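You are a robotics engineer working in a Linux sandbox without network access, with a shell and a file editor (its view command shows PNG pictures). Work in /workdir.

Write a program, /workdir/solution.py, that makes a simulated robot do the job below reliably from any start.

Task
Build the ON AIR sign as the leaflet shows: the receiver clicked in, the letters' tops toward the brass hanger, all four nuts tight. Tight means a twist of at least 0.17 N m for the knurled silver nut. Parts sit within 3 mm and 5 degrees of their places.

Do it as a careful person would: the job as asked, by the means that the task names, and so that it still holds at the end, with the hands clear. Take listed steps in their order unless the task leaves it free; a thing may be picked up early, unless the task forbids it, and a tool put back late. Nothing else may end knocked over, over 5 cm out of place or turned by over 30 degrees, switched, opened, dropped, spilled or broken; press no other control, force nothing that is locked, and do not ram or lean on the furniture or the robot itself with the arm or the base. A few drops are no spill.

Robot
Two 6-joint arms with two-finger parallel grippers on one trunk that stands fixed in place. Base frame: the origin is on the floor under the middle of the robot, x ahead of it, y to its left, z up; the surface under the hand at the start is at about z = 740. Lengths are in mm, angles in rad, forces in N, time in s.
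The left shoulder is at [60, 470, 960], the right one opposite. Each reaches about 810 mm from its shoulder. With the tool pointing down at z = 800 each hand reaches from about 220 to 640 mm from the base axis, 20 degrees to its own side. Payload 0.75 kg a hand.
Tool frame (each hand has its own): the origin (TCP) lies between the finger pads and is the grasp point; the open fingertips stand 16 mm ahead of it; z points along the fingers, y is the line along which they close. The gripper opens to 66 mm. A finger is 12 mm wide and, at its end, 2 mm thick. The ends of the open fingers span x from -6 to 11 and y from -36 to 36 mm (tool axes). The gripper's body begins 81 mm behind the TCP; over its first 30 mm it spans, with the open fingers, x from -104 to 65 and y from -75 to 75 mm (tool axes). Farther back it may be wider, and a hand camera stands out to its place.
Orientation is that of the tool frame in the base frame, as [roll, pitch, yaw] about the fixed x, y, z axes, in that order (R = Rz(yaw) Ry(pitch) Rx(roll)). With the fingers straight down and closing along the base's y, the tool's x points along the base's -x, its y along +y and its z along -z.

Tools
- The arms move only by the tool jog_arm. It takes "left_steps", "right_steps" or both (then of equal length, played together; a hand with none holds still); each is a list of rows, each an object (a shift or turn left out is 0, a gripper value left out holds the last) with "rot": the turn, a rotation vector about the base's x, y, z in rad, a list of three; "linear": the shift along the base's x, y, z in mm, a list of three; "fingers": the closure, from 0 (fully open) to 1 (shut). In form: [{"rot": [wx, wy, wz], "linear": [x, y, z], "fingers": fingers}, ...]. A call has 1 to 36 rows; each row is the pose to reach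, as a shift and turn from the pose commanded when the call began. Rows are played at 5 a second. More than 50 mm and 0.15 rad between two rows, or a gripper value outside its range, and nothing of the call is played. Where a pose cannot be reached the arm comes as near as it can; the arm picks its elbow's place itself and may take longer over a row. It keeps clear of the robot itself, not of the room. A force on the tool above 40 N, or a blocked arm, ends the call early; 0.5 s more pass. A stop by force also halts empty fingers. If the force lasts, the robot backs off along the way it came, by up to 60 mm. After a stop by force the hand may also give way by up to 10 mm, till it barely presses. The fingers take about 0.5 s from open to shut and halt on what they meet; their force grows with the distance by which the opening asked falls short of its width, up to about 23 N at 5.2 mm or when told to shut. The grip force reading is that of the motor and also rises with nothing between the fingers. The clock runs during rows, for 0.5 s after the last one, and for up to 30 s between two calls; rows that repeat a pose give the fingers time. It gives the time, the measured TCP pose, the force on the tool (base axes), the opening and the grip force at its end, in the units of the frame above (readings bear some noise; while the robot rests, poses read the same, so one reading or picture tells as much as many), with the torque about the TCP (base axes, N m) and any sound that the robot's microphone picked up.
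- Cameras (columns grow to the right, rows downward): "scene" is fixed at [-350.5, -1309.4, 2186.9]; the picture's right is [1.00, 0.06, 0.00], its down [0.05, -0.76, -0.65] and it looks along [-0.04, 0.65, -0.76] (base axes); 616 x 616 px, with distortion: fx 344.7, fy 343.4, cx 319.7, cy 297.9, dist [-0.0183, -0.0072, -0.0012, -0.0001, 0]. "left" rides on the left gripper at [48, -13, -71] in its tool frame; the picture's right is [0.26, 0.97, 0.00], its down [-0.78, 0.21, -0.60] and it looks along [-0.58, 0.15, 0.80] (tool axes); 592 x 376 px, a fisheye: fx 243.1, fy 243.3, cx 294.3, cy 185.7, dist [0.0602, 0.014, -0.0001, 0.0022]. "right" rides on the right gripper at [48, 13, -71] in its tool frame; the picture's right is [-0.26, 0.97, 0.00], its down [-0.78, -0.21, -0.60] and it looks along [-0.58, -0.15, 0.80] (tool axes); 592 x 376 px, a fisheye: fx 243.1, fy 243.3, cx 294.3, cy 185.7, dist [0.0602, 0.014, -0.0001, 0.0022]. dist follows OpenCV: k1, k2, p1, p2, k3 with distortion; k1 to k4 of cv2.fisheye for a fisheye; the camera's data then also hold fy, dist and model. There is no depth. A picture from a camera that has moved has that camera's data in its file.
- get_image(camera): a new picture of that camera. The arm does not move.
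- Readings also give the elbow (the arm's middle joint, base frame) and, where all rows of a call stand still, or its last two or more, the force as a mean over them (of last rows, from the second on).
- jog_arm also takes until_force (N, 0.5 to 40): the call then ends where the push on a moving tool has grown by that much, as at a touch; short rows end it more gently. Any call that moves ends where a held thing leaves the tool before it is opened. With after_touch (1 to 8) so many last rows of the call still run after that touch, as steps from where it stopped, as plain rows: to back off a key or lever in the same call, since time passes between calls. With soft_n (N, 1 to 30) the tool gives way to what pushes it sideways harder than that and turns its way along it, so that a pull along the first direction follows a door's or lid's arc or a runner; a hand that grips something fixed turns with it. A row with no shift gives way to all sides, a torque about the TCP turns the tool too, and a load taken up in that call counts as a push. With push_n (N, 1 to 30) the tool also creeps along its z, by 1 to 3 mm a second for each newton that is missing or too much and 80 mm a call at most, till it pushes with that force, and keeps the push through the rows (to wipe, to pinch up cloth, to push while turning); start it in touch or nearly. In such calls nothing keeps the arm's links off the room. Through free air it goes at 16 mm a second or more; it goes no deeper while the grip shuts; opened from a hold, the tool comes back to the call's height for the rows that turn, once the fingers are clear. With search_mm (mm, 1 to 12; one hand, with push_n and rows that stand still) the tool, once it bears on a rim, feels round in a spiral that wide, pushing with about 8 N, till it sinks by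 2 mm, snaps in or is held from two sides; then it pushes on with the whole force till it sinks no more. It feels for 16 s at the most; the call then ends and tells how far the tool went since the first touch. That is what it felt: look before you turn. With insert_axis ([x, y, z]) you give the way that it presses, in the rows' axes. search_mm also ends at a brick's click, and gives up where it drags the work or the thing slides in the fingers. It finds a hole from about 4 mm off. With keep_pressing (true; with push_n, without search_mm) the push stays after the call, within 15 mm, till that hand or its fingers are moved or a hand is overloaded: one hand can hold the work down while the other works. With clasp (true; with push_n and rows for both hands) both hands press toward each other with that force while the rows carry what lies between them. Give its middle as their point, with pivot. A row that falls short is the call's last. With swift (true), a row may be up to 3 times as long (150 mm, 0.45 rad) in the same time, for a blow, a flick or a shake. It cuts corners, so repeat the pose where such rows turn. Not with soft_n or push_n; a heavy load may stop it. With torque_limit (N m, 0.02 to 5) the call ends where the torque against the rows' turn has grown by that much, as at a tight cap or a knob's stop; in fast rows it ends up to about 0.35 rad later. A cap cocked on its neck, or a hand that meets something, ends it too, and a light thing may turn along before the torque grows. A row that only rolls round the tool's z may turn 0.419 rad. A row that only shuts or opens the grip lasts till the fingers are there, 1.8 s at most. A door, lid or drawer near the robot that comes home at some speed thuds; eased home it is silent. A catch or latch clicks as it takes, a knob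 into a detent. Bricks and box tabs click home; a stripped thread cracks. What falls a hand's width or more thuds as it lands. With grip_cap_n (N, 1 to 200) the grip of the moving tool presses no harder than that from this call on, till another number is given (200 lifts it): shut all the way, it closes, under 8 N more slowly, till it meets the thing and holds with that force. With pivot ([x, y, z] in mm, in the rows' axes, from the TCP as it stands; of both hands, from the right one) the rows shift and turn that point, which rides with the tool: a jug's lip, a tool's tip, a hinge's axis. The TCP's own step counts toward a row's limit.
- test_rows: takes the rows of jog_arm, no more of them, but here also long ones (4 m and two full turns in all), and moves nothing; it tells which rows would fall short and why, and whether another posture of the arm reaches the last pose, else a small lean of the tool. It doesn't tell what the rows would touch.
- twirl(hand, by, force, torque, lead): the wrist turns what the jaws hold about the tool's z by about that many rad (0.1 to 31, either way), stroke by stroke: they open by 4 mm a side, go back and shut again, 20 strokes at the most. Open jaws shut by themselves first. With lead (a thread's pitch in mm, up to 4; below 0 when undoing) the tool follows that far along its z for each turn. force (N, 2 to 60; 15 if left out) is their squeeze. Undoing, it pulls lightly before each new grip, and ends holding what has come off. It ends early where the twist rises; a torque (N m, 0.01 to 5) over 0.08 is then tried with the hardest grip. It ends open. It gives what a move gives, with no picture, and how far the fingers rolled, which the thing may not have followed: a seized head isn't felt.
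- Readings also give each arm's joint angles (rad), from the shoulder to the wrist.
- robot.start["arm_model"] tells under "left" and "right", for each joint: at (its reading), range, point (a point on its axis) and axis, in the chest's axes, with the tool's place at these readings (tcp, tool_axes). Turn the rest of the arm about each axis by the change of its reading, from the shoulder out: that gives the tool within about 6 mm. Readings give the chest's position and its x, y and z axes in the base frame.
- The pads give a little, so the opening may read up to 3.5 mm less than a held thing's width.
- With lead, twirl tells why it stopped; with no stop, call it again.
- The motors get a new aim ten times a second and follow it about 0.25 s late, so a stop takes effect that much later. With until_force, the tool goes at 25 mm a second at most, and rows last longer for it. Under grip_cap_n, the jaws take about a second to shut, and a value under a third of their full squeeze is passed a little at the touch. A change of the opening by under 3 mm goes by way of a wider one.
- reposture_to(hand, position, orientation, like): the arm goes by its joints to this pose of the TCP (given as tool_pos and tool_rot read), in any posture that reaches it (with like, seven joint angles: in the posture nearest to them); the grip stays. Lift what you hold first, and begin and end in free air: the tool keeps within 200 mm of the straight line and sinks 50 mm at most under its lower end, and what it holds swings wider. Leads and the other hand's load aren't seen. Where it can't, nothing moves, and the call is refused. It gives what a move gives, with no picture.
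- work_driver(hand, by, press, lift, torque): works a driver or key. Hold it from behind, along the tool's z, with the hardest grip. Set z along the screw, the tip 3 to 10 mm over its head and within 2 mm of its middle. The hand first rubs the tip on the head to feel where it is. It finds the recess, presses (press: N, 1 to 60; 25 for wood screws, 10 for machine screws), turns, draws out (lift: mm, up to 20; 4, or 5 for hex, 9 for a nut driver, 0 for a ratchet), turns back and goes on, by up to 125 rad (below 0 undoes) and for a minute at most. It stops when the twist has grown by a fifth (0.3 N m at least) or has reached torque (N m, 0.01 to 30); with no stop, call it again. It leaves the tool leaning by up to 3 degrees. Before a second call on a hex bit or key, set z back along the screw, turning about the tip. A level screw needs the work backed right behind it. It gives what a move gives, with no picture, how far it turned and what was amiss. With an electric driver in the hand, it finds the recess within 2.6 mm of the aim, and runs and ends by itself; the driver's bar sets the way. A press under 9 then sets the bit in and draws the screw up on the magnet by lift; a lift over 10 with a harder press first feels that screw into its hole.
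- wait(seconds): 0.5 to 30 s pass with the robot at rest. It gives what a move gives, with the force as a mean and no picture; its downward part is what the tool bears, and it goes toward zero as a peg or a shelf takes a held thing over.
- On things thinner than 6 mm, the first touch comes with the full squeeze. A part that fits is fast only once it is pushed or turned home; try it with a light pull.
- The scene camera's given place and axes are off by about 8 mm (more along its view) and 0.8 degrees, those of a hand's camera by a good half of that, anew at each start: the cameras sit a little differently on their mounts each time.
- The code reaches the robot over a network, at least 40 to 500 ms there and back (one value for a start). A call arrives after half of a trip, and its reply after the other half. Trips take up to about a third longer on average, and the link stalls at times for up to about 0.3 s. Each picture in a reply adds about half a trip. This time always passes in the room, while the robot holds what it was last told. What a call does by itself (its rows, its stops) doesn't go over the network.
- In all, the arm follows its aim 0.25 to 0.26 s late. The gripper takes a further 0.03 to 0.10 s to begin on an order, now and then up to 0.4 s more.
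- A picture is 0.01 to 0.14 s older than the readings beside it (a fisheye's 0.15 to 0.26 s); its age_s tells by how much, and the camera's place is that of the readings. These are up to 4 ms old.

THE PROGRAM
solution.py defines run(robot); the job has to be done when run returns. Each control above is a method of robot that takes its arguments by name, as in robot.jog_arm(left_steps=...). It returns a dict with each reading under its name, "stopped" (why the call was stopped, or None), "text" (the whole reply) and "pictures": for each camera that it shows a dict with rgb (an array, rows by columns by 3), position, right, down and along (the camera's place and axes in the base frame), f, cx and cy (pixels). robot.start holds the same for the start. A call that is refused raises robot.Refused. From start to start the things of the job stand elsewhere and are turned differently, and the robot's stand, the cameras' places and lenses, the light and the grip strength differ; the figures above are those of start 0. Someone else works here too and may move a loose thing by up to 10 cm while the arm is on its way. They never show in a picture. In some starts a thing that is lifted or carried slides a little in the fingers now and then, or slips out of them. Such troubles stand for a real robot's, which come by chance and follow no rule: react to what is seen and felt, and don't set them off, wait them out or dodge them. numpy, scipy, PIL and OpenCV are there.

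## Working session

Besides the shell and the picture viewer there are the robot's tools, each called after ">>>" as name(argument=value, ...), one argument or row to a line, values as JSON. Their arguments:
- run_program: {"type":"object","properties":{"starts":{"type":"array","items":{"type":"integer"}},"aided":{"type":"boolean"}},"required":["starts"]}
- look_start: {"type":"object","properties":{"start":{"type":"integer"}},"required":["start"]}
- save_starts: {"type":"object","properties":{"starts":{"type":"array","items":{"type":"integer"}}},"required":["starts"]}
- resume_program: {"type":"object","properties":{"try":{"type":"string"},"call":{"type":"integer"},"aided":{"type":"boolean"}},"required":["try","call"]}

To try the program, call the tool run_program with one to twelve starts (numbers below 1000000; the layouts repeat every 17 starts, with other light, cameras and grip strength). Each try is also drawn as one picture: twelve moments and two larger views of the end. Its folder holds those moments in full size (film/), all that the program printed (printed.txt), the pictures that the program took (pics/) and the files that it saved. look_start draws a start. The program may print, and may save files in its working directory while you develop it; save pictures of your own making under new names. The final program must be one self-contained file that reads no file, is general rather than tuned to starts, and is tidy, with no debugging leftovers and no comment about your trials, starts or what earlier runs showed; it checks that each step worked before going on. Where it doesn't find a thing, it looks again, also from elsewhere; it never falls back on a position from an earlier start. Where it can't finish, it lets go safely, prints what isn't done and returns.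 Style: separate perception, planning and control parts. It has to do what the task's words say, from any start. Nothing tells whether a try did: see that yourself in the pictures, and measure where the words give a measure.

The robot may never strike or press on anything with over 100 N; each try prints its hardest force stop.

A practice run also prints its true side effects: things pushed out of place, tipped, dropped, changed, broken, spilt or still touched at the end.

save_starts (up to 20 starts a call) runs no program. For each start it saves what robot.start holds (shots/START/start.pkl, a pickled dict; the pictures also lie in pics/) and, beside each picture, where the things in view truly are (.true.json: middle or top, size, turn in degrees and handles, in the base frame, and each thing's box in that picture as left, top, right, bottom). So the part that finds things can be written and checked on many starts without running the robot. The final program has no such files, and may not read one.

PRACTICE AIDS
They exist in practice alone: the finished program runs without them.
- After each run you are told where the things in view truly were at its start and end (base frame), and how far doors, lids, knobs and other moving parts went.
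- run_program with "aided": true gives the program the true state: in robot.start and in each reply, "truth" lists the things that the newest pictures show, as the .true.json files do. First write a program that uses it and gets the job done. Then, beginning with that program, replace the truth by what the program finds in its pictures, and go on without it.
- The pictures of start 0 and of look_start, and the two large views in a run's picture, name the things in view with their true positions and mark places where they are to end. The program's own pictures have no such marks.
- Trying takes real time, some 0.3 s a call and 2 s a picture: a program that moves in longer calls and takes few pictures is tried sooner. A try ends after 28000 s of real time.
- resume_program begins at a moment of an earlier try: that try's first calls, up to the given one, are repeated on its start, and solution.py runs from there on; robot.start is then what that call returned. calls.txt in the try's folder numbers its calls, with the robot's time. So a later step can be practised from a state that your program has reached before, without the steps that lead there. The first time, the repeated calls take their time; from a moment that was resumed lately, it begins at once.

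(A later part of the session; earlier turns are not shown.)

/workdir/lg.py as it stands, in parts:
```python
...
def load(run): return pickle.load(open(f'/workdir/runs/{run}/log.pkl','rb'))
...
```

```bash
cd /workdir; awk '$1>=42 && $1<=150' runs/021_start422/trace.txt | grep -vE " calib | nudge | part " | sed -E 's/ +/ /g' | cut -c1-260 | head -100
```

```text
42 panel frame 107 0.82 [493.1 293.65 759.69] 0.01
42 panel plate 379 0.93 [ 421.96 -311.45 759.21] 0.17
42 parts receiver(286,-42)1.3 short(518,165)1.2 short(245,135)1.2 long(422,-122)1.1 long(257,276)0.9 nut(328,241)0.9 nut(321,-240)0.8 nut(299,-161)0.8 short(247,-267)0.7 short(242,-204)0.6 long(595,-158)0.5 long(608,-345)0.4 nut(583,58)0.4
42 STEP receiver [None] t 78.40
42 TAKE receiver right [286.24 -42.56] lean 0.00 cost 0.00
43 moved right [287.3 -40.29 834.35] by 411.89 miss [ 0.36 -1.32 -0.56] [ 0.2 0.19 -0.28]
44 newcomers
45 moved right [287.15 -40.2 791.35] by 42.86 miss [-0.07 1.04 -0.11] [0.07 0.02 0.25]
46 SETBACK the receiver was no longer in its place t 105.10
49 moved right [286.58 -37.86 850. ] by 58.76 miss [-0.38 2.07 -1.66] [-0.06 -0. 0.01]
50 moved right [ 280. -400. 930.] by 402.24 miss [1.15 0.63 2.03] [ 0.02 -0.28 -0.64]
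51 moved left [389.64 44.39 915. ] by 379.95 miss [ 1.06 1.82 -1.09] [-0.19 0.34 -0.59]
52 board left 238 0.90 [-0.25 0.13 0.33] [ 0. -0.06 0.1 ]
53 moved left [280. 400. 930.] by 396.67 miss [-0.86 -0.47 -1.65] [-0.12 -0.01 -0.23]
54 moved right [262.1 -49.47 915. ] by 375.09 miss [-0.96 0.03 -0.84] [ 0.18 -0.02 0.19]
56 moved right [293.8 -66.24 915. ] by 512.93 miss [-0.97 1.56 0.53] [ 0.2 -0.12 0.24]
57 parts receiver(294,13)0.7 long(422,-123)0.4 nut(297,-160)0.3 short(241,-203)0.3 short(245,134)0.2 short(245,-265)0.2 short(518,165)1.2 long(257,276)0.9 nut(328,241)0.9 nut(321,-240)0.8 long(595,-158)0.5 long(608,-345)0.4 nut(583,58)0.4
57 STEP receiver [None] t 134.40
57 TAKE receiver left [294.39 13.51] lean 0.00 cost 0.77
58 moved right [ 280. -400. 930.] by 603.28 miss [-0.02 -0.28 0.93] [-0.1 0.12 -0.37]
59 moved left [293.22 11.3 834.35] by 660.44 miss [ 2.4 -0.25 -1.66] [-0.1 0.09 -0.25]
60 newcomers
61 moved left [293.58 11.86 791.35] by 41.28 miss [-1.46 -0.13 -0.21] [ 0.06 0.21 -0.06]
63 moved left [294.24 10.77 764.35] by 26.28 miss [-3.05 0.21 0.7 ] [0.39 0.03 0.06]
70 grip receiver 23.10 24.00
71 moved left [294.29 11.32 804.42] by 40.00 miss [-0. -0.06 0.05] [ 0.01 -0.02 -0.08]
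72 held receiver 37 0.81 [ 2.19 -0.03 7.58] [-0.69 0.03 -0.17] [ 0. -0. -0.58]
73 moved left [273.09 198.12 824.58] by 324.59 miss [-0.57 -0.79 -0.13] [-0.05 0.05 -0.39]
74 held receiver 39 0.79 [1.9 0.29 7.83] [-0.29 -0.32 -0.25] [-0.3 1.92 0.18]
74 place 861 600 0
75 moved left [272.83 198. 789.77] by 34.67 miss [-0.61 -1.38 2.43] [ 0.05 -0.41 0.15]
76 held receiver 39 0.79 [1.89 0.15 7.88] [-0.01 0.14 -0.05] [ 0. -0. -0.02]
77 moved left [272.94 198.08 767.82] by 24.30 miss [-0.65 0.65 0.1 ] [-0.06 0. -0.26]
78 put [-1.5 1.48 -0.73] 0.46 0.00
80 moved left [271.19 199.51 803.77] by 40.00 miss [ 1.25 -1.52 -0.73] [-0.07 0. 0.04]
82 moved left [333.03 23.99 915. ] by 263.80 miss [-0.81 4.2 1.38] [-0.01 0.08 -0.21]
84 moved left [301.81 6.33 915. ] by 511.34 miss [ 0.29 -0.61 0.32] [-0.36 0.03 -0.09]
85 parts nut(298,-162)0.3 receiver(270,199)0.2 short(241,-206)0.2 long(422,-123)0.4 short(245,134)0.2 short(245,-265)0.2 short(518,165)1.2 long(257,276)0.9 nut(328,241)0.9 nut(321,-240)0.8 long(595,-158)0.5 long(608,-345)0.4 nut(583,58)0.4
85 SLIDE left [326. 0. 754.] 0.15 31.20
86 moved left [386.97 23.35 852.51] by 419.11 miss [-1.5 1.16 -1.46] [ 0.05 0.37 -0.07]
87 board left 225 0.83 [0.46 0.48 0.71] [ 0.41 -0.35 0.02]
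88 moved left [387.12 23.05 794.92] by 56.08 miss [-0.53 0.64 -0.95] [-0.03 0.25 -0.4 ]
89 board left 167 0.77 [ 0. -0.52 0.52] [ 0.05 0.04 -0.14]
90 moved left [386.57 23.28 772.89] by 20.72 miss [-0.97 1.01 0.62] [0.05 0.16 0.21]
93 board left 159 0.62 [0.12 0.02 0.34] [ 0.1 -0.01 0. ]
94 grip board 30.70 31.20
95 moved left [307.92 -1.46 773.09] by 82.52 miss [14.08 4.55 0.31] [-1.07 -0.04 -1.09]
96 moved left [307.92 -1.46 773.09] by 14.80 miss [2.34 1.18 0.34] [-0.05 -0.22 -0.35]
99 moved left [312.72 1.53 850. ] by 75.87 miss [ 2.82 -0.83 0.08] [-0.06 -0.13 -0.2 ]
101 board left 209 0.77 [-1.32 0.15 0.14] [ 0.15 0.18 -0.22]
101 STEP receiver [None] t 227.30
101 TAKE receiver left [270.42 199.21] lean 0.00 cost 0.00
102 moved left [271.69 197.05 834.35] by 203.22 miss [ 3.3 -0.18 1.06] [-0.29 -0.37 -0.61]
103 newcomers
104 moved left [271.92 199.51 791.35] by 44.11 miss [ 1.01 -0.65 1.07] [-0.16 -0.03 -0.03]
106 moved left [272.5 198.81 764.35] by 27.63 miss [ 0.56 -0.5 0.69] [-0.1 -0.32 -0.07]
108 grip receiver 23.10 24.00
109 moved left [273.36 198.41 805.34] by 40.00 miss [-0.08 0.1 -0.78] [0.18 0.1 0.05]
110 held receiver 39 0.79 [3.25 0.17 8.93] [-0.05 -0.18 -0.6 ] [ 0. 0. -0.1]
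110 FIT receiver None left 530.82
111 moved left [310.1 -1.36 805.94] by 292.88 miss [-1.23 1.72 -2.18] [-0.05 0.04 -0.01]
112 held receiver 39 0.97 [3.46 0.08 8.72] [0.21 0.09 0.21] [0. 0. 0.25]
112 board left 78 0.92 [-0.6 0.3 0.47] [0.13 0.14 0.23]
113 moved left [310.42 -1.16 791.09] by 12.63 miss [-0.2 -0.61 2.42] [ 0.01 -0.27 -0.16]
114 held receiver 39 1.00 [3.46 0.06 8.68] [0. 0.02 0.04] [0. 0. 0.03]
114 board left 71 0.93 [-0.28 0.12 0.34] [0.08 0.08 0.09]
118 held receiver 39 1.00 [3.47 0.04 8.63] [0.01 0.02 0.05] [ 0. -0. 0.03]
118 board left 69 0.91 [-0.05 -0.11 0.27] [ 0.06 0.06 -0.03]
118 aim receiver 1.00 h 2.3 [-0.27 0.46 -0. ] yaw 0.49
120 held receiver 39 1.00 [3.45 0.06 8.66] [-0.02 -0.01 -0.02] [0. 0. 0.01]
120 board left 100 0.64 [-0.16 -0.06 -0.32] [ 0.09 0. -0. ]
120 depths [5.28] aside [0.27 0.03] F [1.9, -5.1, -1.0]
121 jog left {'push_n': 14} [310.45 -1.32 779.33] [-3.2, 4.4, 17.2] 23.10 
122 jog left {'push_n': 19} [310.47 -2.42 777.92] [-4.9, 8.1, 19.1] 23.10 
123 moved left [310.47 -2.42 796.03] by 18.11 miss [ 0.38 -0.3 -10.42] [0.08 0.28 0.02]
124 held receiver 39 1.00 [4.54 0.07 7.09] [ 1.1 -0.01 1.56] [0. 0. 0.04]
124 board left 90 0.48 [8.9 8.47 1.87] [-0.26 -0.11 -0.43]
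124 SETBACK the back board was no longer in its place t 265.10
125 moved left [310.97 -2.52 850. ] by 64.44 miss [-0.85 1.18 -7.64] [ 0.33 0.68 -0.11]
126 moved left [273.13 196.83 789.11] by 267.05 miss [ 1.47 -4.25 7.41] [-0.62 -1.03 0.01]
127 held receiver 38 0.95 [4.2 0.04 7.21] [-0.35 0.03 -0.12] [-0.07 -3.62 -0.03]
128 jog left {} [281.21 186.12 792.95] [-1.3, 2.2, 3.5] 23.10 heard: pop | stops so far: 1, the hardest at 50 N | stopped in row 7 (left hand): the force on the tool passed its limit at 50 N (the readings are from after the stop); the commanded pose is now the
128 SETBACK the left arm stopped in row 7 (left hand): the force on the tool passed its limit at 50 N t 275.50
129 moved left [281.21 186.12 850. ] by 57.05 miss [-1.5 2.01 -2.67] [0.14 0.79 0.09]
130 moved left [272.75 197.55 789.47] by 59.10 miss [ 4.1 -4.25 5.83] [-0.11 -1. 0.02]
131 held receiver 36 0.94 [2.81 0.19 6.1 ] [-1.32 -0.15 1.2 ] [ 1.44 -15.7 0.66]
132 jog left {} [282.49 185.92 793.74] [-0.3, 1.8, 2.8] 23.10 stops so far: 2, the hardest at 50 N | stopped in row 10 (left hand): the force on the tool passed its limit at 45 N (the readings are from after the stop); the commanded pose is now the measured on
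132 SETBACK the left arm stopped in row 10 (left hand): the force on the tool passed its limit at 45 N t 283.90
133 moved left [282.49 185.92 850. ] by 56.26 miss [-1.94 1.77 -2.51] [0.32 0.78 0.06]
134 moved left [270.89 200.06 788.68] by 61.08 miss [ 2.88 -5.2 8.12] [ 0.02 -1.26 -0. ]
135 held receiver 32 0.94 [1.62 0.37 5.17] [-0.81 -0.13 1.28] [-0.14 -6.49 -0.92]
136 SETBACK the left arm fell short of a pose t 291.40
137 moved left [279.67 189.21 850. ] by 55.76 miss [ 1.1 14.09 -8.71] [-0.18 1.64 -1.13]
138 SETBACK the left arm fell short of a pose t 297.40
139 moved left [270.78 206.53 850. ] by 53.97 miss [-3.09 7.35 -6.13] [ 0.11 1.22 -0.7 ]
140 SETBACK the left arm fell short of a pose t 303.50
141 moved left [267.08 201.13 850. ] by 53.52 miss [-0.42 6.7 -4.67] [-0.23 0.8 -0.23]
142 SETBACK the left arm fell short of a pose t 309.40
143 moved left [269.49 206.16 850. ] by 53.37 miss [-0.09 4.11 -5.56] [-0.25 0.55 -0.34]
144 SETBACK the left arm fell short of a pose t 315.10
```

View /workdir/runs/021_start422/film.png

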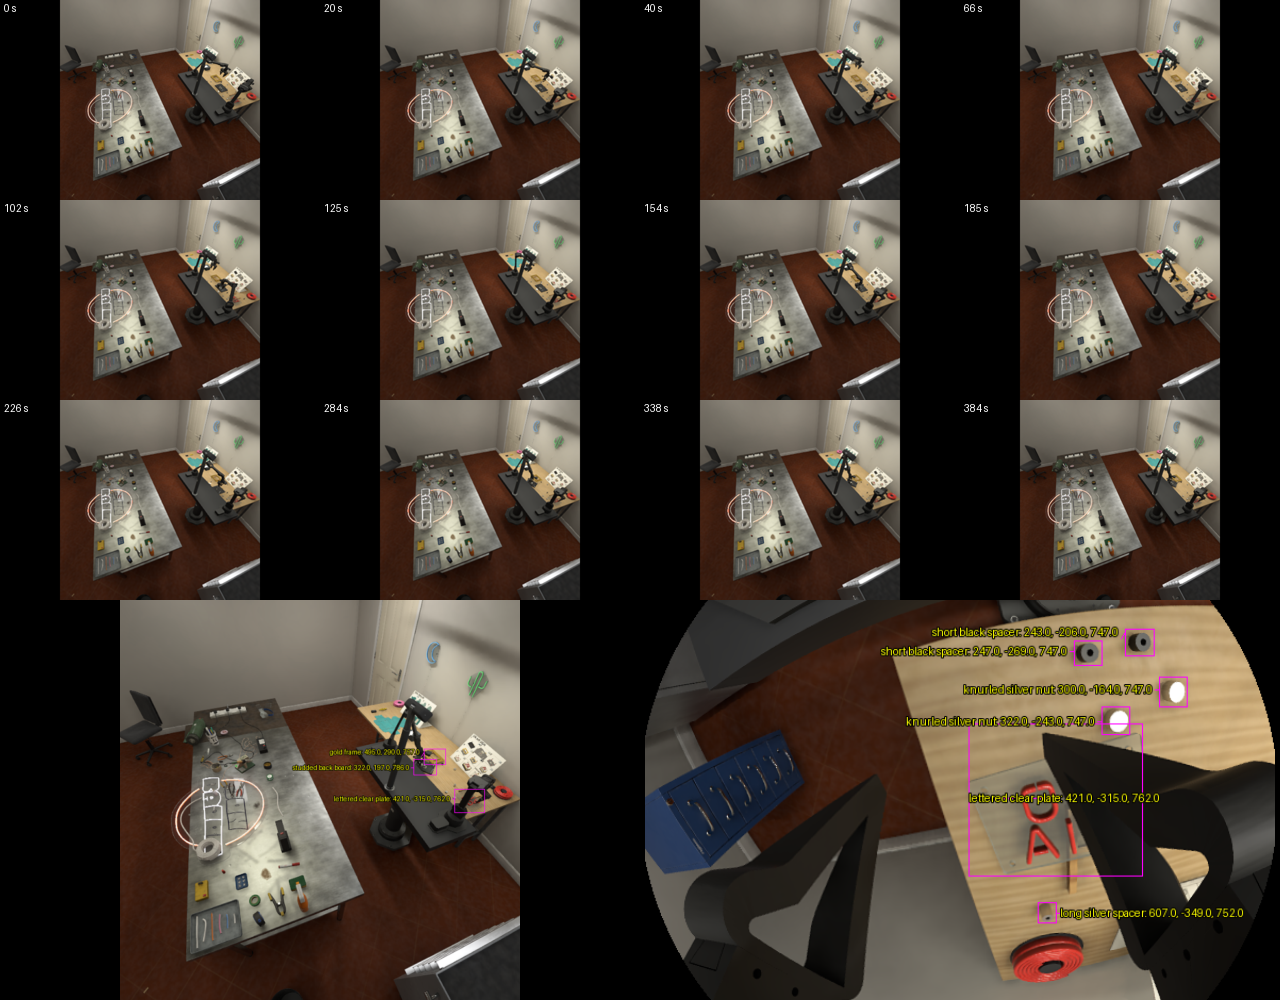

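```bash
cd /workdir; python - <<'P'
import pickle
st,log=pickle.load(open('runs/021_start422/log.pkl','rb'))
for i in range(116,130):
    n,k,r=log[i]; t=[x for x in r.get('truth',[]) if 'receiver' in x['name'] or 'board' in x['name']]
    print(i+1,n,r.get('heard'),[(x['name'][:7],x['centre']) for x in t], [k_ for k_ in r if k_ not in st][:4], r['text'][:150].replace('\n',' | ') if n=='get_image' else '')
P
grep -c "heard" runs/021_*/trace.txt runs/017_*/trace.txt | tr '\n' ' '
```

```text
117 jog_arm None [('studded', [342.0, 1.0, 774.0]), ('white r', [313.0, -1.0, 771.0])] ["left joints allow a turn about the tool's z of"] 
118 get_image None [('studded', [342.0, 1.0, 774.0]), ('white r', [313.0, -1.0, 771.0])] ['taken'] taken
119 jog_arm None [('studded', [342.0, 1.0, 774.0]), ('white r', [312.0, 0.0, 764.0])] ["left joints allow a turn about the tool's z of"] 
120 get_image None [('studded', [342.0, 1.0, 774.0]), ('white r', [312.0, 0.0, 763.0])] ['taken'] taken
121 jog_arm None [('studded', [342.0, 1.0, 774.0]), ('white r', [312.0, 0.0, 763.0])] ['left_mean force', 'right_mean force', "left joints allow a turn about the tool's z of"] 
122 jog_arm None [('studded', [342.0, 1.0, 774.0]), ('white r', [312.0, 0.0, 763.0])] ['left_mean force', 'right_mean force', "left joints allow a turn about the tool's z of"] 
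123 jog_arm None [('studded', [343.0, 0.0, 782.0]), ('white r', [313.0, 0.0, 770.0])] ["left joints allow a turn about the tool's z of"] 
124 get_image None [('studded', [343.0, 0.0, 782.0]), ('white r', [313.0, 0.0, 770.0])] ['taken'] taken
125 jog_arm None [('studded', [342.0, 1.0, 838.0]), ('white r', [312.0, 1.0, 827.0])] ["left joints allow a turn about the tool's z of"] 
126 jog_arm None [('studded', [301.0, 209.0, 794.0]), ('white r', [275.0, 195.0, 782.0])] ["left joints allow a turn about the tool's z of"] 
127 get_image None [('studded', [301.0, 209.0, 794.0]), ('white r', [275.0, 195.0, 782.0])] ['taken'] taken
128 jog_arm pop [('studded', [309.0, 201.0, 788.0]), ('white r', [282.0, 187.0, 778.0])] ["left joints allow a turn about the tool's z of", 'heard', 'stops so far', 'stopped in row 7 (left hand)'] 
129 jog_arm None [('studded', [309.0, 202.0, 788.0]), ('white r', [281.0, 189.0, 833.0])] ["left joints allow a turn about the tool's z of", 'stops so far'] 
130 jog_arm None [('studded', [309.0, 201.0, 788.0]), ('white r', [277.0, 195.0, 781.0])] ["left joints allow a turn about the tool's z of", 'stops so far'] 
runs/021_start408/trace.txt:1 runs/021_start409/trace.txt:1 runs/021_start410/trace.txt:1 runs/021_start412/trace.txt:1 runs/021_start414/trace.txt:1 runs/021_start416/trace.txt:1 runs/021_start417/trace.txt:1 runs/021_start419/trace.txt:1 runs/021_start420/trace.txt:1 runs/021_start422/trace.txt:1 runs/021_start423/trace.txt:1 runs/021_start424/trace.txt:1 runs/017_start306/trace.txt:0 runs/017_start308/trace.txt:1 runs/017_start309/trace.txt:1 runs/017_start310/trace.txt:1 runs/017_start311/trace.txt:1 runs/017_start313/trace.txt:1 runs/017_start314/trace.txt:1 runs/017_start316/trace.txt:1 runs/017_start317/trace.txt:1 runs/017_start318/trace.txt:1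 runs/017_start319/trace.txt:1 runs/017_start322/trace.txt:1 
```

```bash
cd /workdir && wc -l src/*.py && cat src/j_job.py
```

```text
   163 src/a_geometry.py
    74 src/b_kit.py
   370 src/c_edges.py
    75 src/d_calib.py
    86 src/dev.py
   264 src/e_find.py
   238 src/f_scene.py
   454 src/g_plan.py
   242 src/h_control.py
   242 src/i_handling.py
   347 src/j_job.py
  2555 total
# =====================================================================================
# The job
# =====================================================================================

class Builder(Handler):
    """Builds the sign in the leaflet's order, one checked step after another."""

    ORDER = [(kind, stud) for kind in ("receiver", "long", "frame", "short", "plate", "nut")
             for stud in (range(4) if kind in ROUND else [None])]
    MOST_FRUITLESS_STEPS = 20
    # Turning a nut: the opening between strokes, the middle of the fingertips along the tool's x,
    # and the heights over the board between which they are kept.
    NUT_OPENING, TIP_MIDDLE, TIP_HEIGHTS = 35.0, 3.5, (52.3, 58.0)
    # The turn that a nut runs freely, the least turn that makes it tight, the twist that it has to
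    # withstand, and the wrist's own friction.
    FREE_RUN, TIGHT_RUN, TWIST, IDLE_TWIST = 35.6, 37.4, 0.17, 0.12

    def __init__(self, robot):
        super().__init__(robot)
        self.sited, self.searches = False, 0

    # ----- the board

    def slide_board(self, goal):
        grasp, arms = self.planner.board_grasp(self.calibration.board(), goal), self.arms
        if grasp is None:
            raise Trouble("the back board can't be taken hold of")
        hand = grasp.hand
        trace("SLIDE", hand, goal[:3, 3], lean_of(grasp.grip), grasp.width)
        self.travel(hand, raised(self.calibration.board() @ grasp.grip, 40 if self.scene.has("plate") else 80), OPEN)
        arms.move(hand, raised(self.sight(hand, insist=True) @ grasp.grip, 22), opening=grasp.opening)
        hold = self.sight(hand, insist=True) @ grasp.grip
        arms.move(hand, hold, 8)
        arms.settle(hand, raised(hold, -0.5), Slack(1.5, 1.0, 0.02, 0.03), tries=3)
        board = self.sight(hand)
        self.close_on(grasp, "board")
        held = inverse(arms.tool(hand)) @ board
        try:
            for _ in range(3):
                if norm(step_between(arms.tool(hand) @ held, goal)[:2]) > 6:
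                    arms.move(hand, goal @ inverse(held), 7)
        finally:
            self.calibration.set_board(arms.tool(hand) @ held, 6, 0.1)
        self.leave(hand)

    def bring_board(self):
        """Slides the board to where the arms reach all of it, after moving aside what lies in its way."""
        route = self.planner.route()
        if route is None:
            raise Trouble("no place was found for the back board")
        sweep = self.planner.sweep(route)
        for _ in range(12):
            if not self.planner.in_the_way(sweep):
                self.look_again(route[-1][:2, 3])
            things = self.planner.in_the_way(sweep)
            if not things:
                for goal in route[1:]:
                    self.slide_board(goal)
                self.sited = True
                return
            if not any(self.shift(thing, sweep) for thing in things):
                break
            if self.scene.uncovered:
                self.look_again(self.scene.uncovered.pop())
        raise Trouble("the way for the back board can't be cleared")

    def leave(self, hand, room=8.0):
        """Lets go of the sign and sees where that has got to."""
        self.withdraw(hand, room)
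        self.arms.set_opening(hand, OPEN)
        self.sight(hand, insist=True)

    # ----- fitting

    def depths(self, hand, seat):
        """How deep the load is over its studs or in its socket, at each mouth, and how far it is to the side."""
        load, board = self.load[hand], self.sight(hand)
        off = carry(inverse(board) @ self.arms.tool(hand) @ load.pose, mouths(load.kind)) - carry(seat, mouths(load.kind))
        trace("depths", ENTRY[load.kind] - off[:, 2], "aside", (off @ (seat @ inverse(load.pose))[:3, :3])[:, :2].ravel(), "F", self.arms.reading[hand + "_wrist_force"])
        return ENTRY[load.kind] - off[:, 2], norm(off[:, :2], axis=1).max()

    def aim(self, hand, seat):
        """Brings the load to 3 mm above its studs or socket, on the line that a dip will follow. Gives its height."""
        load, arms = self.load[hand], self.arms
        mouth = raised(seat, ENTRY[load.kind])
        yaw = 0.03 if load.kind in ROUND else 0.01 if load.kind == "receiver" else 0.004
        for ease in (1.0, 1.0, 1.3, 1.6, 1.9, 2.2):
            board = self.sight(hand)
            point = carry(load.pose, -HEIGHT[load.kind] * UP)
            goal = pose(-3 * arms.dip_line(hand, point)) @ board @ mouth @ inverse(load.pose)
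            slack = Slack(0.5 * ease, min(1.5 * ease, 2.0), 0.012 * ease, yaw * ease)
            if arms.settle(hand, goal, slack, point, tries=3) == 0:
                break
        height = (arms.tool(hand) @ load.pose)[2, 3] - (board @ mouth)[2, 3]
        trace_aim(self, hand, board @ mouth, height, point, ease)
        return height

    def enter(self, hand, seat, width):
        """After a dip: feels for the way in if need be, and presses the receiver home. Tells whether the load is in."""
        kind, (depths, aside) = self.load[hand].kind, self.depths(hand, seat)
        if kind == "nut":
            return aside < 1.4 + 0.4 * np.clip(depths[0], 0, 3) and depths[0] > -1.5
        if depths.min() < 2.5:
            self.arms.feel_in(hand, width)
            depths, aside = self.depths(hand, seat)
        started = depths.min() > 2.5 and aside < 3
        return (self.arms.clicked or started and self.click_in(hand)) if kind == "receiver" else started

    def introduce(self, hand, seat):
        """Gets the load started on its studs; a nut only onto its stud's tip, the receiver right into its socket."""
        load, arms = self.load[hand], self.arms
        mouth = raised(seat, ENTRY[load.kind])
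        self.travel(hand, self.calibration.board() @ raised(mouth, 20) @ inverse(load.pose))
        for attempt in range(5):
            board = self.sight(hand, insist=True)
            if has_slid(load.kind, load.pose, load.grasp.grip):
                raise Trouble(f"the {NAMES[load.kind]} has slid in the fingers")
            arms.move(hand, board @ raised(mouth, 5) @ inverse(load.pose), 10)
            arms.dip(hand, self.aim(hand, seat) + 7, carry(load.pose, -HEIGHT[load.kind] * UP))
            if self.enter(hand, seat, 3 + attempt // 2):
                return
            arms.rise(hand, max((board @ mouth)[2, 3] - (arms.tool(hand) @ load.pose)[2, 3], 0) + 10, 6)
        raise Trouble(f"the {NAMES[load.kind]} would not go into its place")

    def lower(self, hand, seat):
        """Takes the load down its studs. One that slips out on the way slides home by itself."""
        load = self.load[hand]
        try:
            for _ in range(3):
                short = load.overhang() if load.kind in ROUND else 0.0
                self.arms.move(hand, self.calibration.board() @ raised(seat, short - 1.5) @ inverse(load.pose), 6)
                if self.depths(hand, seat)[0].min() > ENTRY[load.kind] - short - 4:
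                    return
            raise Trouble(f"the {NAMES[load.kind]} stuck on its way down")
        except Trouble:
            if self.holds(hand):
                raise

    def start_nut(self, hand, seat, stud):
        """Turns the held nut onto its stud, and off again unless it runs true."""
        arms, room = self.arms, self.arms.roll_room(hand)[0]
        bound = arms.spin(hand, room, 0, 0.25, 0.15)
        depths, aside = self.depths(hand, seat)
        ahead, back = arms.roll_room(hand)
        if bound or aside > 2.8 or depths[0] > 5:
            arms.spin(hand, -min(room - ahead + 1, back), 0, 0.25, 0.3)
            raise Trouble("the nut did not take on its stud")
        self.scene.nut_turns[stud] = room - ahead

    def keep_height(self, hand):
        low, high = self.TIP_HEIGHTS
        for _ in range(2):
            tips = self.arms.tool(hand)[2, 3] - FINGERTIP - self.calibration.board()[2, 3]
            if not low <= tips <= high:
                self.arms.dip(hand, tips - (low + high) / 2, FINGERTIP * UP)

    def wind_back(self, hand, stud):
        """Opens the fingers and turns them back round the nut."""
        arms = self.arms
        arms.set_opening(hand, self.NUT_OPENING)
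        self.keep_height(hand)
        angle = self.planner.roll_window(hand, arms.tool(hand), stud)[1]
        if arms.spin(hand, -angle, self.NUT_OPENING, 0.4, 0.2, self.TIP_MIDDLE):
            raise Trouble("the open fingers met something")

    def stroke(self, hand, stud, angle, pace):
        """Grips the nut and turns it. Tells whether it withstood the twist."""
        arms, room = self.arms, self.arms.roll_room(hand)[0]
        angle = min(angle, self.planner.roll_window(hand, arms.tool(hand), stud)[0])
        stopped = arms.spin(hand, angle, 0, pace, self.TWIST, self.TIP_MIDDLE)
        if arms.gap(hand) < RADIUS["nut"]:
            raise Trouble("the fingers slipped off the nut")
        self.scene.nut_turns[stud] += room - arms.roll_room(hand)[0]
        trace("stroke", stud, pace, self.scene.nut_turns[stud], arms.tool(hand)[:3, 3], arms.gap(hand), arms.twist(hand))
        return stopped or arms.twist(hand) > self.IDLE_TWIST + self.TWIST

    def tighten(self, hand, stud):
        """Runs a nut down, then turns it slowly till it withstands the twist; twice over if that comes early."""
        turns, withstood = self.scene.nut_turns, False
        for _ in range(32):
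            self.wind_back(hand, stud)
            again, free = withstood, self.FREE_RUN - turns[stud]
            if free > 0.4 and not again:
                withstood = self.stroke(hand, stud, free, 0.4)
                continue
            withstood = self.stroke(hand, stud, 3.6, 0.11)
            if withstood and (again or turns[stud] > self.TIGHT_RUN):
                return
        raise Trouble("the nut would not get tight")

    def click_in(self, hand):
        """Presses the receiver down. Tells whether it clicked."""
        for force in (14, 19):
            if not self.arms.clicked:
                self.arms.press(hand, force)
        return self.arms.clicked

    def fasten(self, hand, kind, stud):
        """Clicks the receiver in, or tightens a nut and then turns it on as far as the grip allows; and lets go."""
        if kind == "receiver" and not self.click_in(hand):
            self.scene.fitted.discard((kind, stud))
            self.scene.add(Thing(kind, self.calibration.board() @ raised(seat_pose(kind), 3)))
            raise Trouble("the receiver did not click")
        if kind == "nut":
            self.tighten(hand, stud)
        self.scene.fastened.add((kind, stud))
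        if kind == "nut":
            self.arms.spin(hand, 0.55, 0, 0.06, along=self.TIP_MIDDLE)
            trace("push", stud, self.arms.twist(hand), self.arms.gap(hand), self.arms.reading[hand + "_finger_force"])
        self.leave(hand, 20.0 if kind == "receiver" else 8.0)

    def fit(self, thing, grasp, stud=None):
        hand, kind = grasp.hand, thing.kind
        self.take(thing, grasp)
        seat = self.planner.seat_for(hand, self.load[hand], stud)
        if seat is None:
            raise Trouble(f"the place of the {NAMES[kind]} is out of reach")
        trace("FIT", kind, stud, hand, self.planner.distance(hand, carry(self.calibration.board(), seat[:3, 3])))
        self.introduce(hand, seat)
        if kind == "nut":
            self.start_nut(hand, seat, stud)
        elif kind != "receiver":
            self.lower(hand, seat)
        self.load[hand] = None
        self.scene.fitted.add((kind, stud))
        if kind == "nut":
            self.leave(hand)
        else:
            self.fasten(hand, kind, stud)

    def return_to(self, kind, stud):
        """Comes back to a part that is in its place but not yet fast: round a nut, or on top of the receiver."""
        arms = self.arms
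        hand, tool = self.planner.reach_for(kind, stud, -7.5 if kind == "nut" else 0.0, self.TIP_MIDDLE)
        if tool is None:
            raise Trouble(f"the {NAMES[kind]} is out of reach")
        trace("RETURN", kind, stud, hand)
        self.travel(hand, self.calibration.board() @ raised(tool, 45), OPEN)
        arms.move(hand, self.sight(hand, insist=True) @ raised(tool, 18), 10, self.NUT_OPENING + 3 if kind == "nut" else 0)
        point = np.array([self.TIP_MIDDLE, 0, FINGERTIP])
        for _ in range(2):
            above = pose(-16 * arms.dip_line(hand, point)) @ self.sight(hand) @ tool
            if arms.settle(hand, above, Slack(0.8, 1.5, 0.012, 0.1), point, tries=3) == 0:
                break
        arms.dip(hand, 16 + arms.tool(hand)[2, 3] - above[2, 3], point)
        if kind == "nut":
            self.keep_height(hand)
            arms.set_opening(hand, 0)
            if arms.gap(hand) < RADIUS["nut"]:
                self.scene.fitted.discard((kind, stud))
                self.scene.unsure.append(arms.tool(hand)[:2, 3])
                raise Trouble("the nut was no longer on its stud")
        self.fasten(hand, kind, stud)

    # ----- the order of things

    def search(self, kind):
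        """For want of a thing to take: looks where a panel lay, moves what hinders or hides it, or looks all over."""
        scene = self.scene
        if scene.uncovered:
            return self.look_again(scene.uncovered.pop())
        for part in scene.loose(kind):
            if any(self.shift(thing, disc_mask(part.xy, 90)) for thing in self.planner.hindrances(part)):
                return
        self.searches += 1
        plate = scene.panels.get("plate")
        if kind not in PANELS and plate and not scene.loose(kind) and self.searches in (1, 3) \
                and self.shift(plate, hull_mask(corners(plate.pose, PANEL))):
            return
        take_stock(scene, self.look_over_table(), self.calibration)
        if not scene.loose(kind) and kind not in scene.panels:
            scene.misses.clear()
            raise Trouble(f"no {NAMES[kind]} was found")

    def fit_panel(self, kind):
        panel = self.scene.panels.get(kind)
        grasp = panel and self.planner.panel_grasp(panel)
        if grasp:
            self.fit(panel, grasp)
        elif panel is None:
            self.search(kind)
        elif not self.shift(panel):
            raise Trouble(f"the {NAMES[kind]} is out of reach")

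    def fit_part(self, kind, studs):
        choice = self.planner.next_part(kind, studs)
        if choice is not None:
            self.fit(*choice)
        elif not any(self.shift(part, taker=self.planner.hands_for(kind, studs[0])[0]) for part in self.scene.loose(kind)):
            self.search(kind)

    def undone(self):
        return [entry for entry in self.ORDER if entry not in self.scene.fastened]

    def advance(self):
        """Takes the next step."""
        if not self.arms.clicked and not self.scene.has("plate"):
            self.scene.fastened.discard(("receiver", None))
        kind = self.undone()[0][0]
        studs = [stud for other, stud in self.undone() if other == kind]
        slack = [stud for stud in studs if self.scene.has(kind, stud)]
        trace("STEP", kind, studs, "t", float(self.arms.reading["t"]))
        if self.scene.bare is None:
            self.survey()
        elif not self.planner.board_in_reach(575 if self.sited else 535):
            self.bring_board()
        elif slack:
            self.return_to(kind, slack[0])
        elif kind in PANELS:
            self.fit_panel(kind)
        else:
            self.fit_part(kind, studs)

    def build(self):
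        fewest, fruitless, shaken = len(self.ORDER), 0, False
        while self.undone() and fruitless < self.MOST_FRUITLESS_STEPS:
            try:
                if shaken:
                    self.recover()
                    shaken = False
                self.advance()
            except Trouble as trouble:
                print("Setback:", trouble)
                trace("SETBACK", trouble, "t", float(self.arms.reading["t"]))
                shaken = True
            fruitless += 1
            if len(self.undone()) < fewest:
                fewest, fruitless, self.searches = len(self.undone()), 0, 0

    def stand_clear(self):
        """Lets go of everything and takes the hands away."""
        for _ in range(3):
            try:
                self.free_hands()
                for hand in HANDS:
                    self.park(hand)
                return
            except Trouble as trouble:
                print("Setback:", trouble)


def run(robot):
    builder = Builder(robot)
    builder.build()
    builder.stand_clear()
    left = [NAMES[kind] for kind, _ in builder.undone()]
    print("Not done: " + ", ".join(left) if left else "The sign is built.")
```

```bash
cd /workdir && cat src/i_handling.py
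```

```text
@dataclass(eq=False)
class Load(Thing):
    """A held thing: its pose in the tool's axes, how it was taken, and from where."""
    grasp: Grasp = None
    source: np.ndarray = None

    def overhang(self):
        """How far the fingertips stand below the thing's underside."""
        tips = [(x, side * self.grasp.width / 2, FINGERTIP) for x in (-1, 9) for side in (-1, 1)]
        return max(0.0, -HEIGHT[self.kind] - carry(inverse(self.pose), tips)[:, 2].min())


class Handler:
    """Gets about, looks, takes things and puts them down."""

    # The left hand's views of the table as (x, y, z, yaw, lean, opening); the right hand's are their mirror image.
    SURVEY = [(280, 400, 930, 0, -0.15, 66), (290, 230, 930, 0, -0.1, 66), (290, 60, 930, 0, -0.1, 66),
              (400, 40, 920, -0.9, 0, 66), (380, 100, 900, -0.2, 0.1, 33), (470, 70, 920, -0.5, 0.3, 66),
              (540, 230, 930, -0.2, 0.3, 66), (480, 230, 930, -1.4, 0.1, 66), (530, 400, 930, 0, 0.1, 66),
              (410, 400, 930, 0, 0, 66)]
    SIDE = {"left": 1, "right": -1}
    CLEAR_HEIGHT = 850.0

    def __init__(self, robot):
        self.calibration, self.scene = Calibration(), Scene()
        self.arms = Arms(robot, self.calibration)
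        self.planner = Planner(self.calibration, self.scene)
        self.load = {hand: None for hand in HANDS}
        self.survey_shifts = itertools.cycle((0, 25, -15, 45))

    # ----- getting about and looking

    def travel(self, hand, goal, opening=None):
        other = HANDS[hand == "left"]
        if self.SIDE[other] * self.arms.tool(other)[1, 3] < 330 and self.SIDE[hand] * goal[1, 3] < 330:
            self.park(other)
        load = self.load[hand]
        points = gripper_points(round(max(self.arms.gap(hand), opening or 0)))
        points = points if load is None else np.vstack([points, load_points(load)])
        path = self.planner.path(hand, self.arms.tool(hand), goal, points, self.planner.relief())
        if path is None:
            raise Trouble("a pose was out of reach")
        self.arms.follow(hand, path, 22.0 if load and load.kind in PANELS else 36.0, opening)

    def park(self, hand):
        self.travel(hand, tool_pose([280, 400 * self.SIDE[hand], 930], 0, -0.15), None if self.load[hand] else OPEN)

    def look_at(self, xy, turn):
        hand, tool = self.planner.viewpoint(xy, turn)
        self.travel(hand, tool, OPEN)
        return self.arms.look(hand)

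    def look_again(self, xy):
        take_stock(self.scene, [self.look_at(xy, turn) for turn in (-0.8, 0.8)], self.calibration)

    def look_over_table(self):
        """Pictures of the whole table, each time from other places."""
        views, shift = [], next(self.survey_shifts)
        for hand, side in self.SIDE.items():
            for x, y, z, yaw, lean, opening in self.SURVEY:
                self.travel(hand, tool_pose([x - abs(shift), side * (y + shift), z], side * yaw, lean), opening)
                views.append(self.arms.look(hand))
        return views

    def survey(self):
        """Calibrates the cameras and the arms, and finds out what lies where."""
        for hand in HANDS:
            self.park(hand)
        views = self.look_over_table()
        for hand in HANDS:
            own = [view for view in views if view.hand == hand]
            self.calibration.mount[hand] = fit_mount(own, self.arms.nominal_mount[hand])[0]
        views = [self.arms.prepare(view) for view in views]
        if not all(calibrate_on_board(views, self.calibration).values()):
            raise Trouble("the back board wasn't found")
        take_stock(self.scene, views, self.calibration)

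    def sight(self, hand, insist=False):
        """The board as the hand's camera sees it now; the hand's load is measured in the same picture."""
        view = self.arms.look(hand)
        if self.load[hand]:
            self.check_load(hand, view)
        board = track_board(view, self.calibration, self.scene, self.load[hand])
        if board is None and insist:
            raise Trouble("the back board was no longer in its place")
        return self.calibration.board() if board is None else board

    def find_board(self):
        xy = self.calibration.board()[:2, 3]
        view = self.look_at(xy, 0.0)
        if track_board(view, self.calibration, self.scene) is None:
            views = [view] + [self.look_at(xy, turn) for turn in (-0.8, 0.8)]
            if not find_board_again(views, self.calibration, self.scene) \
                    and not find_board_again(self.look_over_table(), self.calibration, self.scene):
                raise Trouble("the back board wasn't found")

    # ----- taking and putting down

    def refit(self, view, thing, span):
        """Corrects a thing's pose by a picture. Tells whether the thing was seen."""
        camera = self.calibration.camera(view)
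        if thing.kind in PANELS:
            fit = refit_panel(view, camera, thing.kind, thing.pose, span)
            found = fit and fit.pose
        else:
            found = refit_part(view, camera, thing, span)
        if found is not None:
            thing.pose = found
        return found is not None

    def grips(self, grasp):
        return grasp.width - 4.5 < self.arms.gap(grasp.hand) < grasp.width + 1.5

    def close_on(self, grasp, kind):
        self.arms.set_opening(grasp.hand, 0)
        trace("grip", kind, self.arms.gap(grasp.hand), grasp.width)
        if not self.grips(grasp):
            raise Trouble(f"the fingers missed the {NAMES[kind]}")

    def take(self, thing, grasp):
        hand, arms = grasp.hand, self.arms
        trace("TAKE", thing.kind, hand, thing.xy, "lean", lean_of(grasp.grip), "cost", float(grasp.cost))
        try:
            self.travel(hand, raised(thing.pose @ grasp.grip, 70), OPEN)
            view = arms.look(hand)
            self.refit(view, thing, 12)
            if add_newcomers(self.scene, view, self.calibration, thing.xy) \
                    and np.isinf(self.planner.crowding(self.planner.relief(thing), thing.pose @ grasp.grip, grasp.opening)):
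                raise Trouble(f"something lay in the way of the {NAMES[thing.kind]}")
            arms.move(hand, raised(thing.pose @ grasp.grip, max(HEIGHT[thing.kind], 14) + 10), opening=grasp.opening)
            if not self.refit(arms.look(hand), thing, 6):
                raise Trouble(f"the {NAMES[thing.kind]} was no longer in its place")
            arms.move(hand, thing.pose @ grasp.grip, 8)
            for _ in range(2):
                self.refit(arms.look(hand), thing, 3)
                slack = Slack(0.7 if thing.kind == "nut" else 1.2, 1.2, 0.02, 0.03)
                if arms.settle(hand, thing.pose @ grasp.grip, slack, tries=2) == 0:
                    break
            self.close_on(grasp, thing.kind)
        except Trouble:
            self.scene.remove(thing)
            self.scene.doubt(thing.xy)
            raise
        self.load[hand] = Load(thing.kind, gripped(thing, arms.tool(hand), grasp.grip), grasp=grasp, source=thing.pose)
        self.scene.remove(thing)
        if thing.kind in PANELS:
            self.scene.uncovered.append(thing.xy)
        arms.rise(hand, 40, 10)
        self.check_load(hand, arms.look(hand))

    def holds(self, hand):
        return self.arms.gap(hand) > self.load[hand].grasp.width - 4.5

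    def check_load(self, hand, view):
        """Measures where the load sits between the fingers."""
        load = self.load[hand]
        if not self.holds(hand):
            raise Trouble(f"the {NAMES[load.kind]} slipped out of the fingers")
        held = measure_held(view, self.calibration.mount[hand], load.kind, load.pose)
        if held is not None:
            load.pose = held

    def check_place(self, hand, place):
        """Makes sure that nothing has come to lie where a small part is to be put down."""
        arms, load = self.arms, self.load[hand]
        self.travel(hand, raised(place, 60) @ inverse(load.pose))
        view = arms.look(hand)
        self.check_load(hand, view)
        camera = self.calibration.camera(view)
        points = np.insert(GRID_POINTS[disc_mask(place[:2, 3], RADIUS[load.kind] + 8)], 2, TABLE + 12, axis=1)
        hidden = hides(load.kind, arms.tool(hand) @ load.pose, camera[:3, 3], points, 4)
        hidden |= self.planner.relief().hides(camera[:3, 3], points)
        trace("place", len(points), hidden.sum(), -1 if hidden.all() else (~shows_table(view, camera, points[~hidden])).sum())
        if not hidden.all() and (~shows_table(view, camera, points[~hidden])).sum() > 6:
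            self.scene.doubt(place[:2, 3])
            raise Trouble(f"something lay where the {NAMES[load.kind]} was to be put down")

    def put_down(self, hand, place):
        arms, load = self.arms, self.load[hand]
        self.travel(hand, raised(place, 25) @ inverse(load.pose))
        self.check_load(hand, arms.look(hand))
        low = raised(place, load.overhang())
        arms.move(hand, raised(low, 3) @ inverse(load.pose), 8)
        arms.dip(hand, (arms.tool(hand) @ load.pose)[2, 3] - low[2, 3] + 3, carry(load.pose, -HEIGHT[load.kind] * UP))
        now = arms.tool(hand) @ load.pose
        trace("put", now[:3, 3] - place[:3, 3], np.degrees(lean_of(now)), load.overhang())
        if now[2, 3] > low[2, 3] + 5:
            self.scene.doubt(place[:2, 3])
            raise Trouble(f"the {NAMES[load.kind]} met something as it was put down")
        thing = Thing(load.kind, level_pose(now[:2, 3], place[2, 3], yaw_of(now)))
        arms.set_opening(hand, load.grasp.opening)
        self.load[hand] = None
        self.scene.add(thing)
        arms.rise(hand, 40)
        if not self.refit(arms.look(hand), thing, 8):
            self.scene.remove(thing)
            self.scene.unsure.append(thing.xy)
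            raise Trouble(f"the {NAMES[thing.kind]} didn't stay where it was put")

    def shift(self, thing, keep_free=None, taker=None):
        """Puts a thing somewhere handier, outside `keep_free`. Tells whether there was a way to."""
        if thing.kind in PANELS:
            plan = self.planner.panel_aside(thing, keep_free)
        else:
            plan = self.planner.transfer(thing, taker or self.planner.taker(thing), keep_free)
        if plan is not None:
            grasp, place = plan
            self.take(thing, grasp)
            if thing.kind not in PANELS:
                self.check_place(grasp.hand, place)
            self.put_down(grasp.hand, place)
        return plan is not None

    def withdraw(self, hand, room=8.0):
        """Lifts a hand straight up out of the work, with its load or else with the fingers opened by `room`."""
        arms, load = self.arms, self.load[hand]
        if load and not self.holds(hand):
            self.scene.unsure.append(arms.tool(hand)[:2, 3])
            self.load[hand] = load = None
        if not load and arms.gap(hand) < OPEN - 4:
            arms.relax(hand)
            arms.set_opening(hand, arms.gap(hand) + room)
        height = min(self.CLEAR_HEIGHT - arms.tool(hand)[2, 3], 80)
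        if height > 3:
            arms.rise(hand, height, 8 if load else 12)

    def free_hands(self):
        for hand in HANDS:
            self.withdraw(hand)
            if self.load[hand]:
                self.put_down(hand, self.load[hand].source)

    def recover(self):
        """After a setback: empties the hands and looks again at all that may have changed."""
        self.scene.mishaps += [(hand, self.arms.tool(hand)) for hand in HANDS if self.arms.tool(hand)[2, 3] < 880]
        self.free_hands()
        if self.scene.bare is not None:
            self.find_board()
        while self.scene.unsure:
            self.look_again(self.scene.unsure.pop())
```

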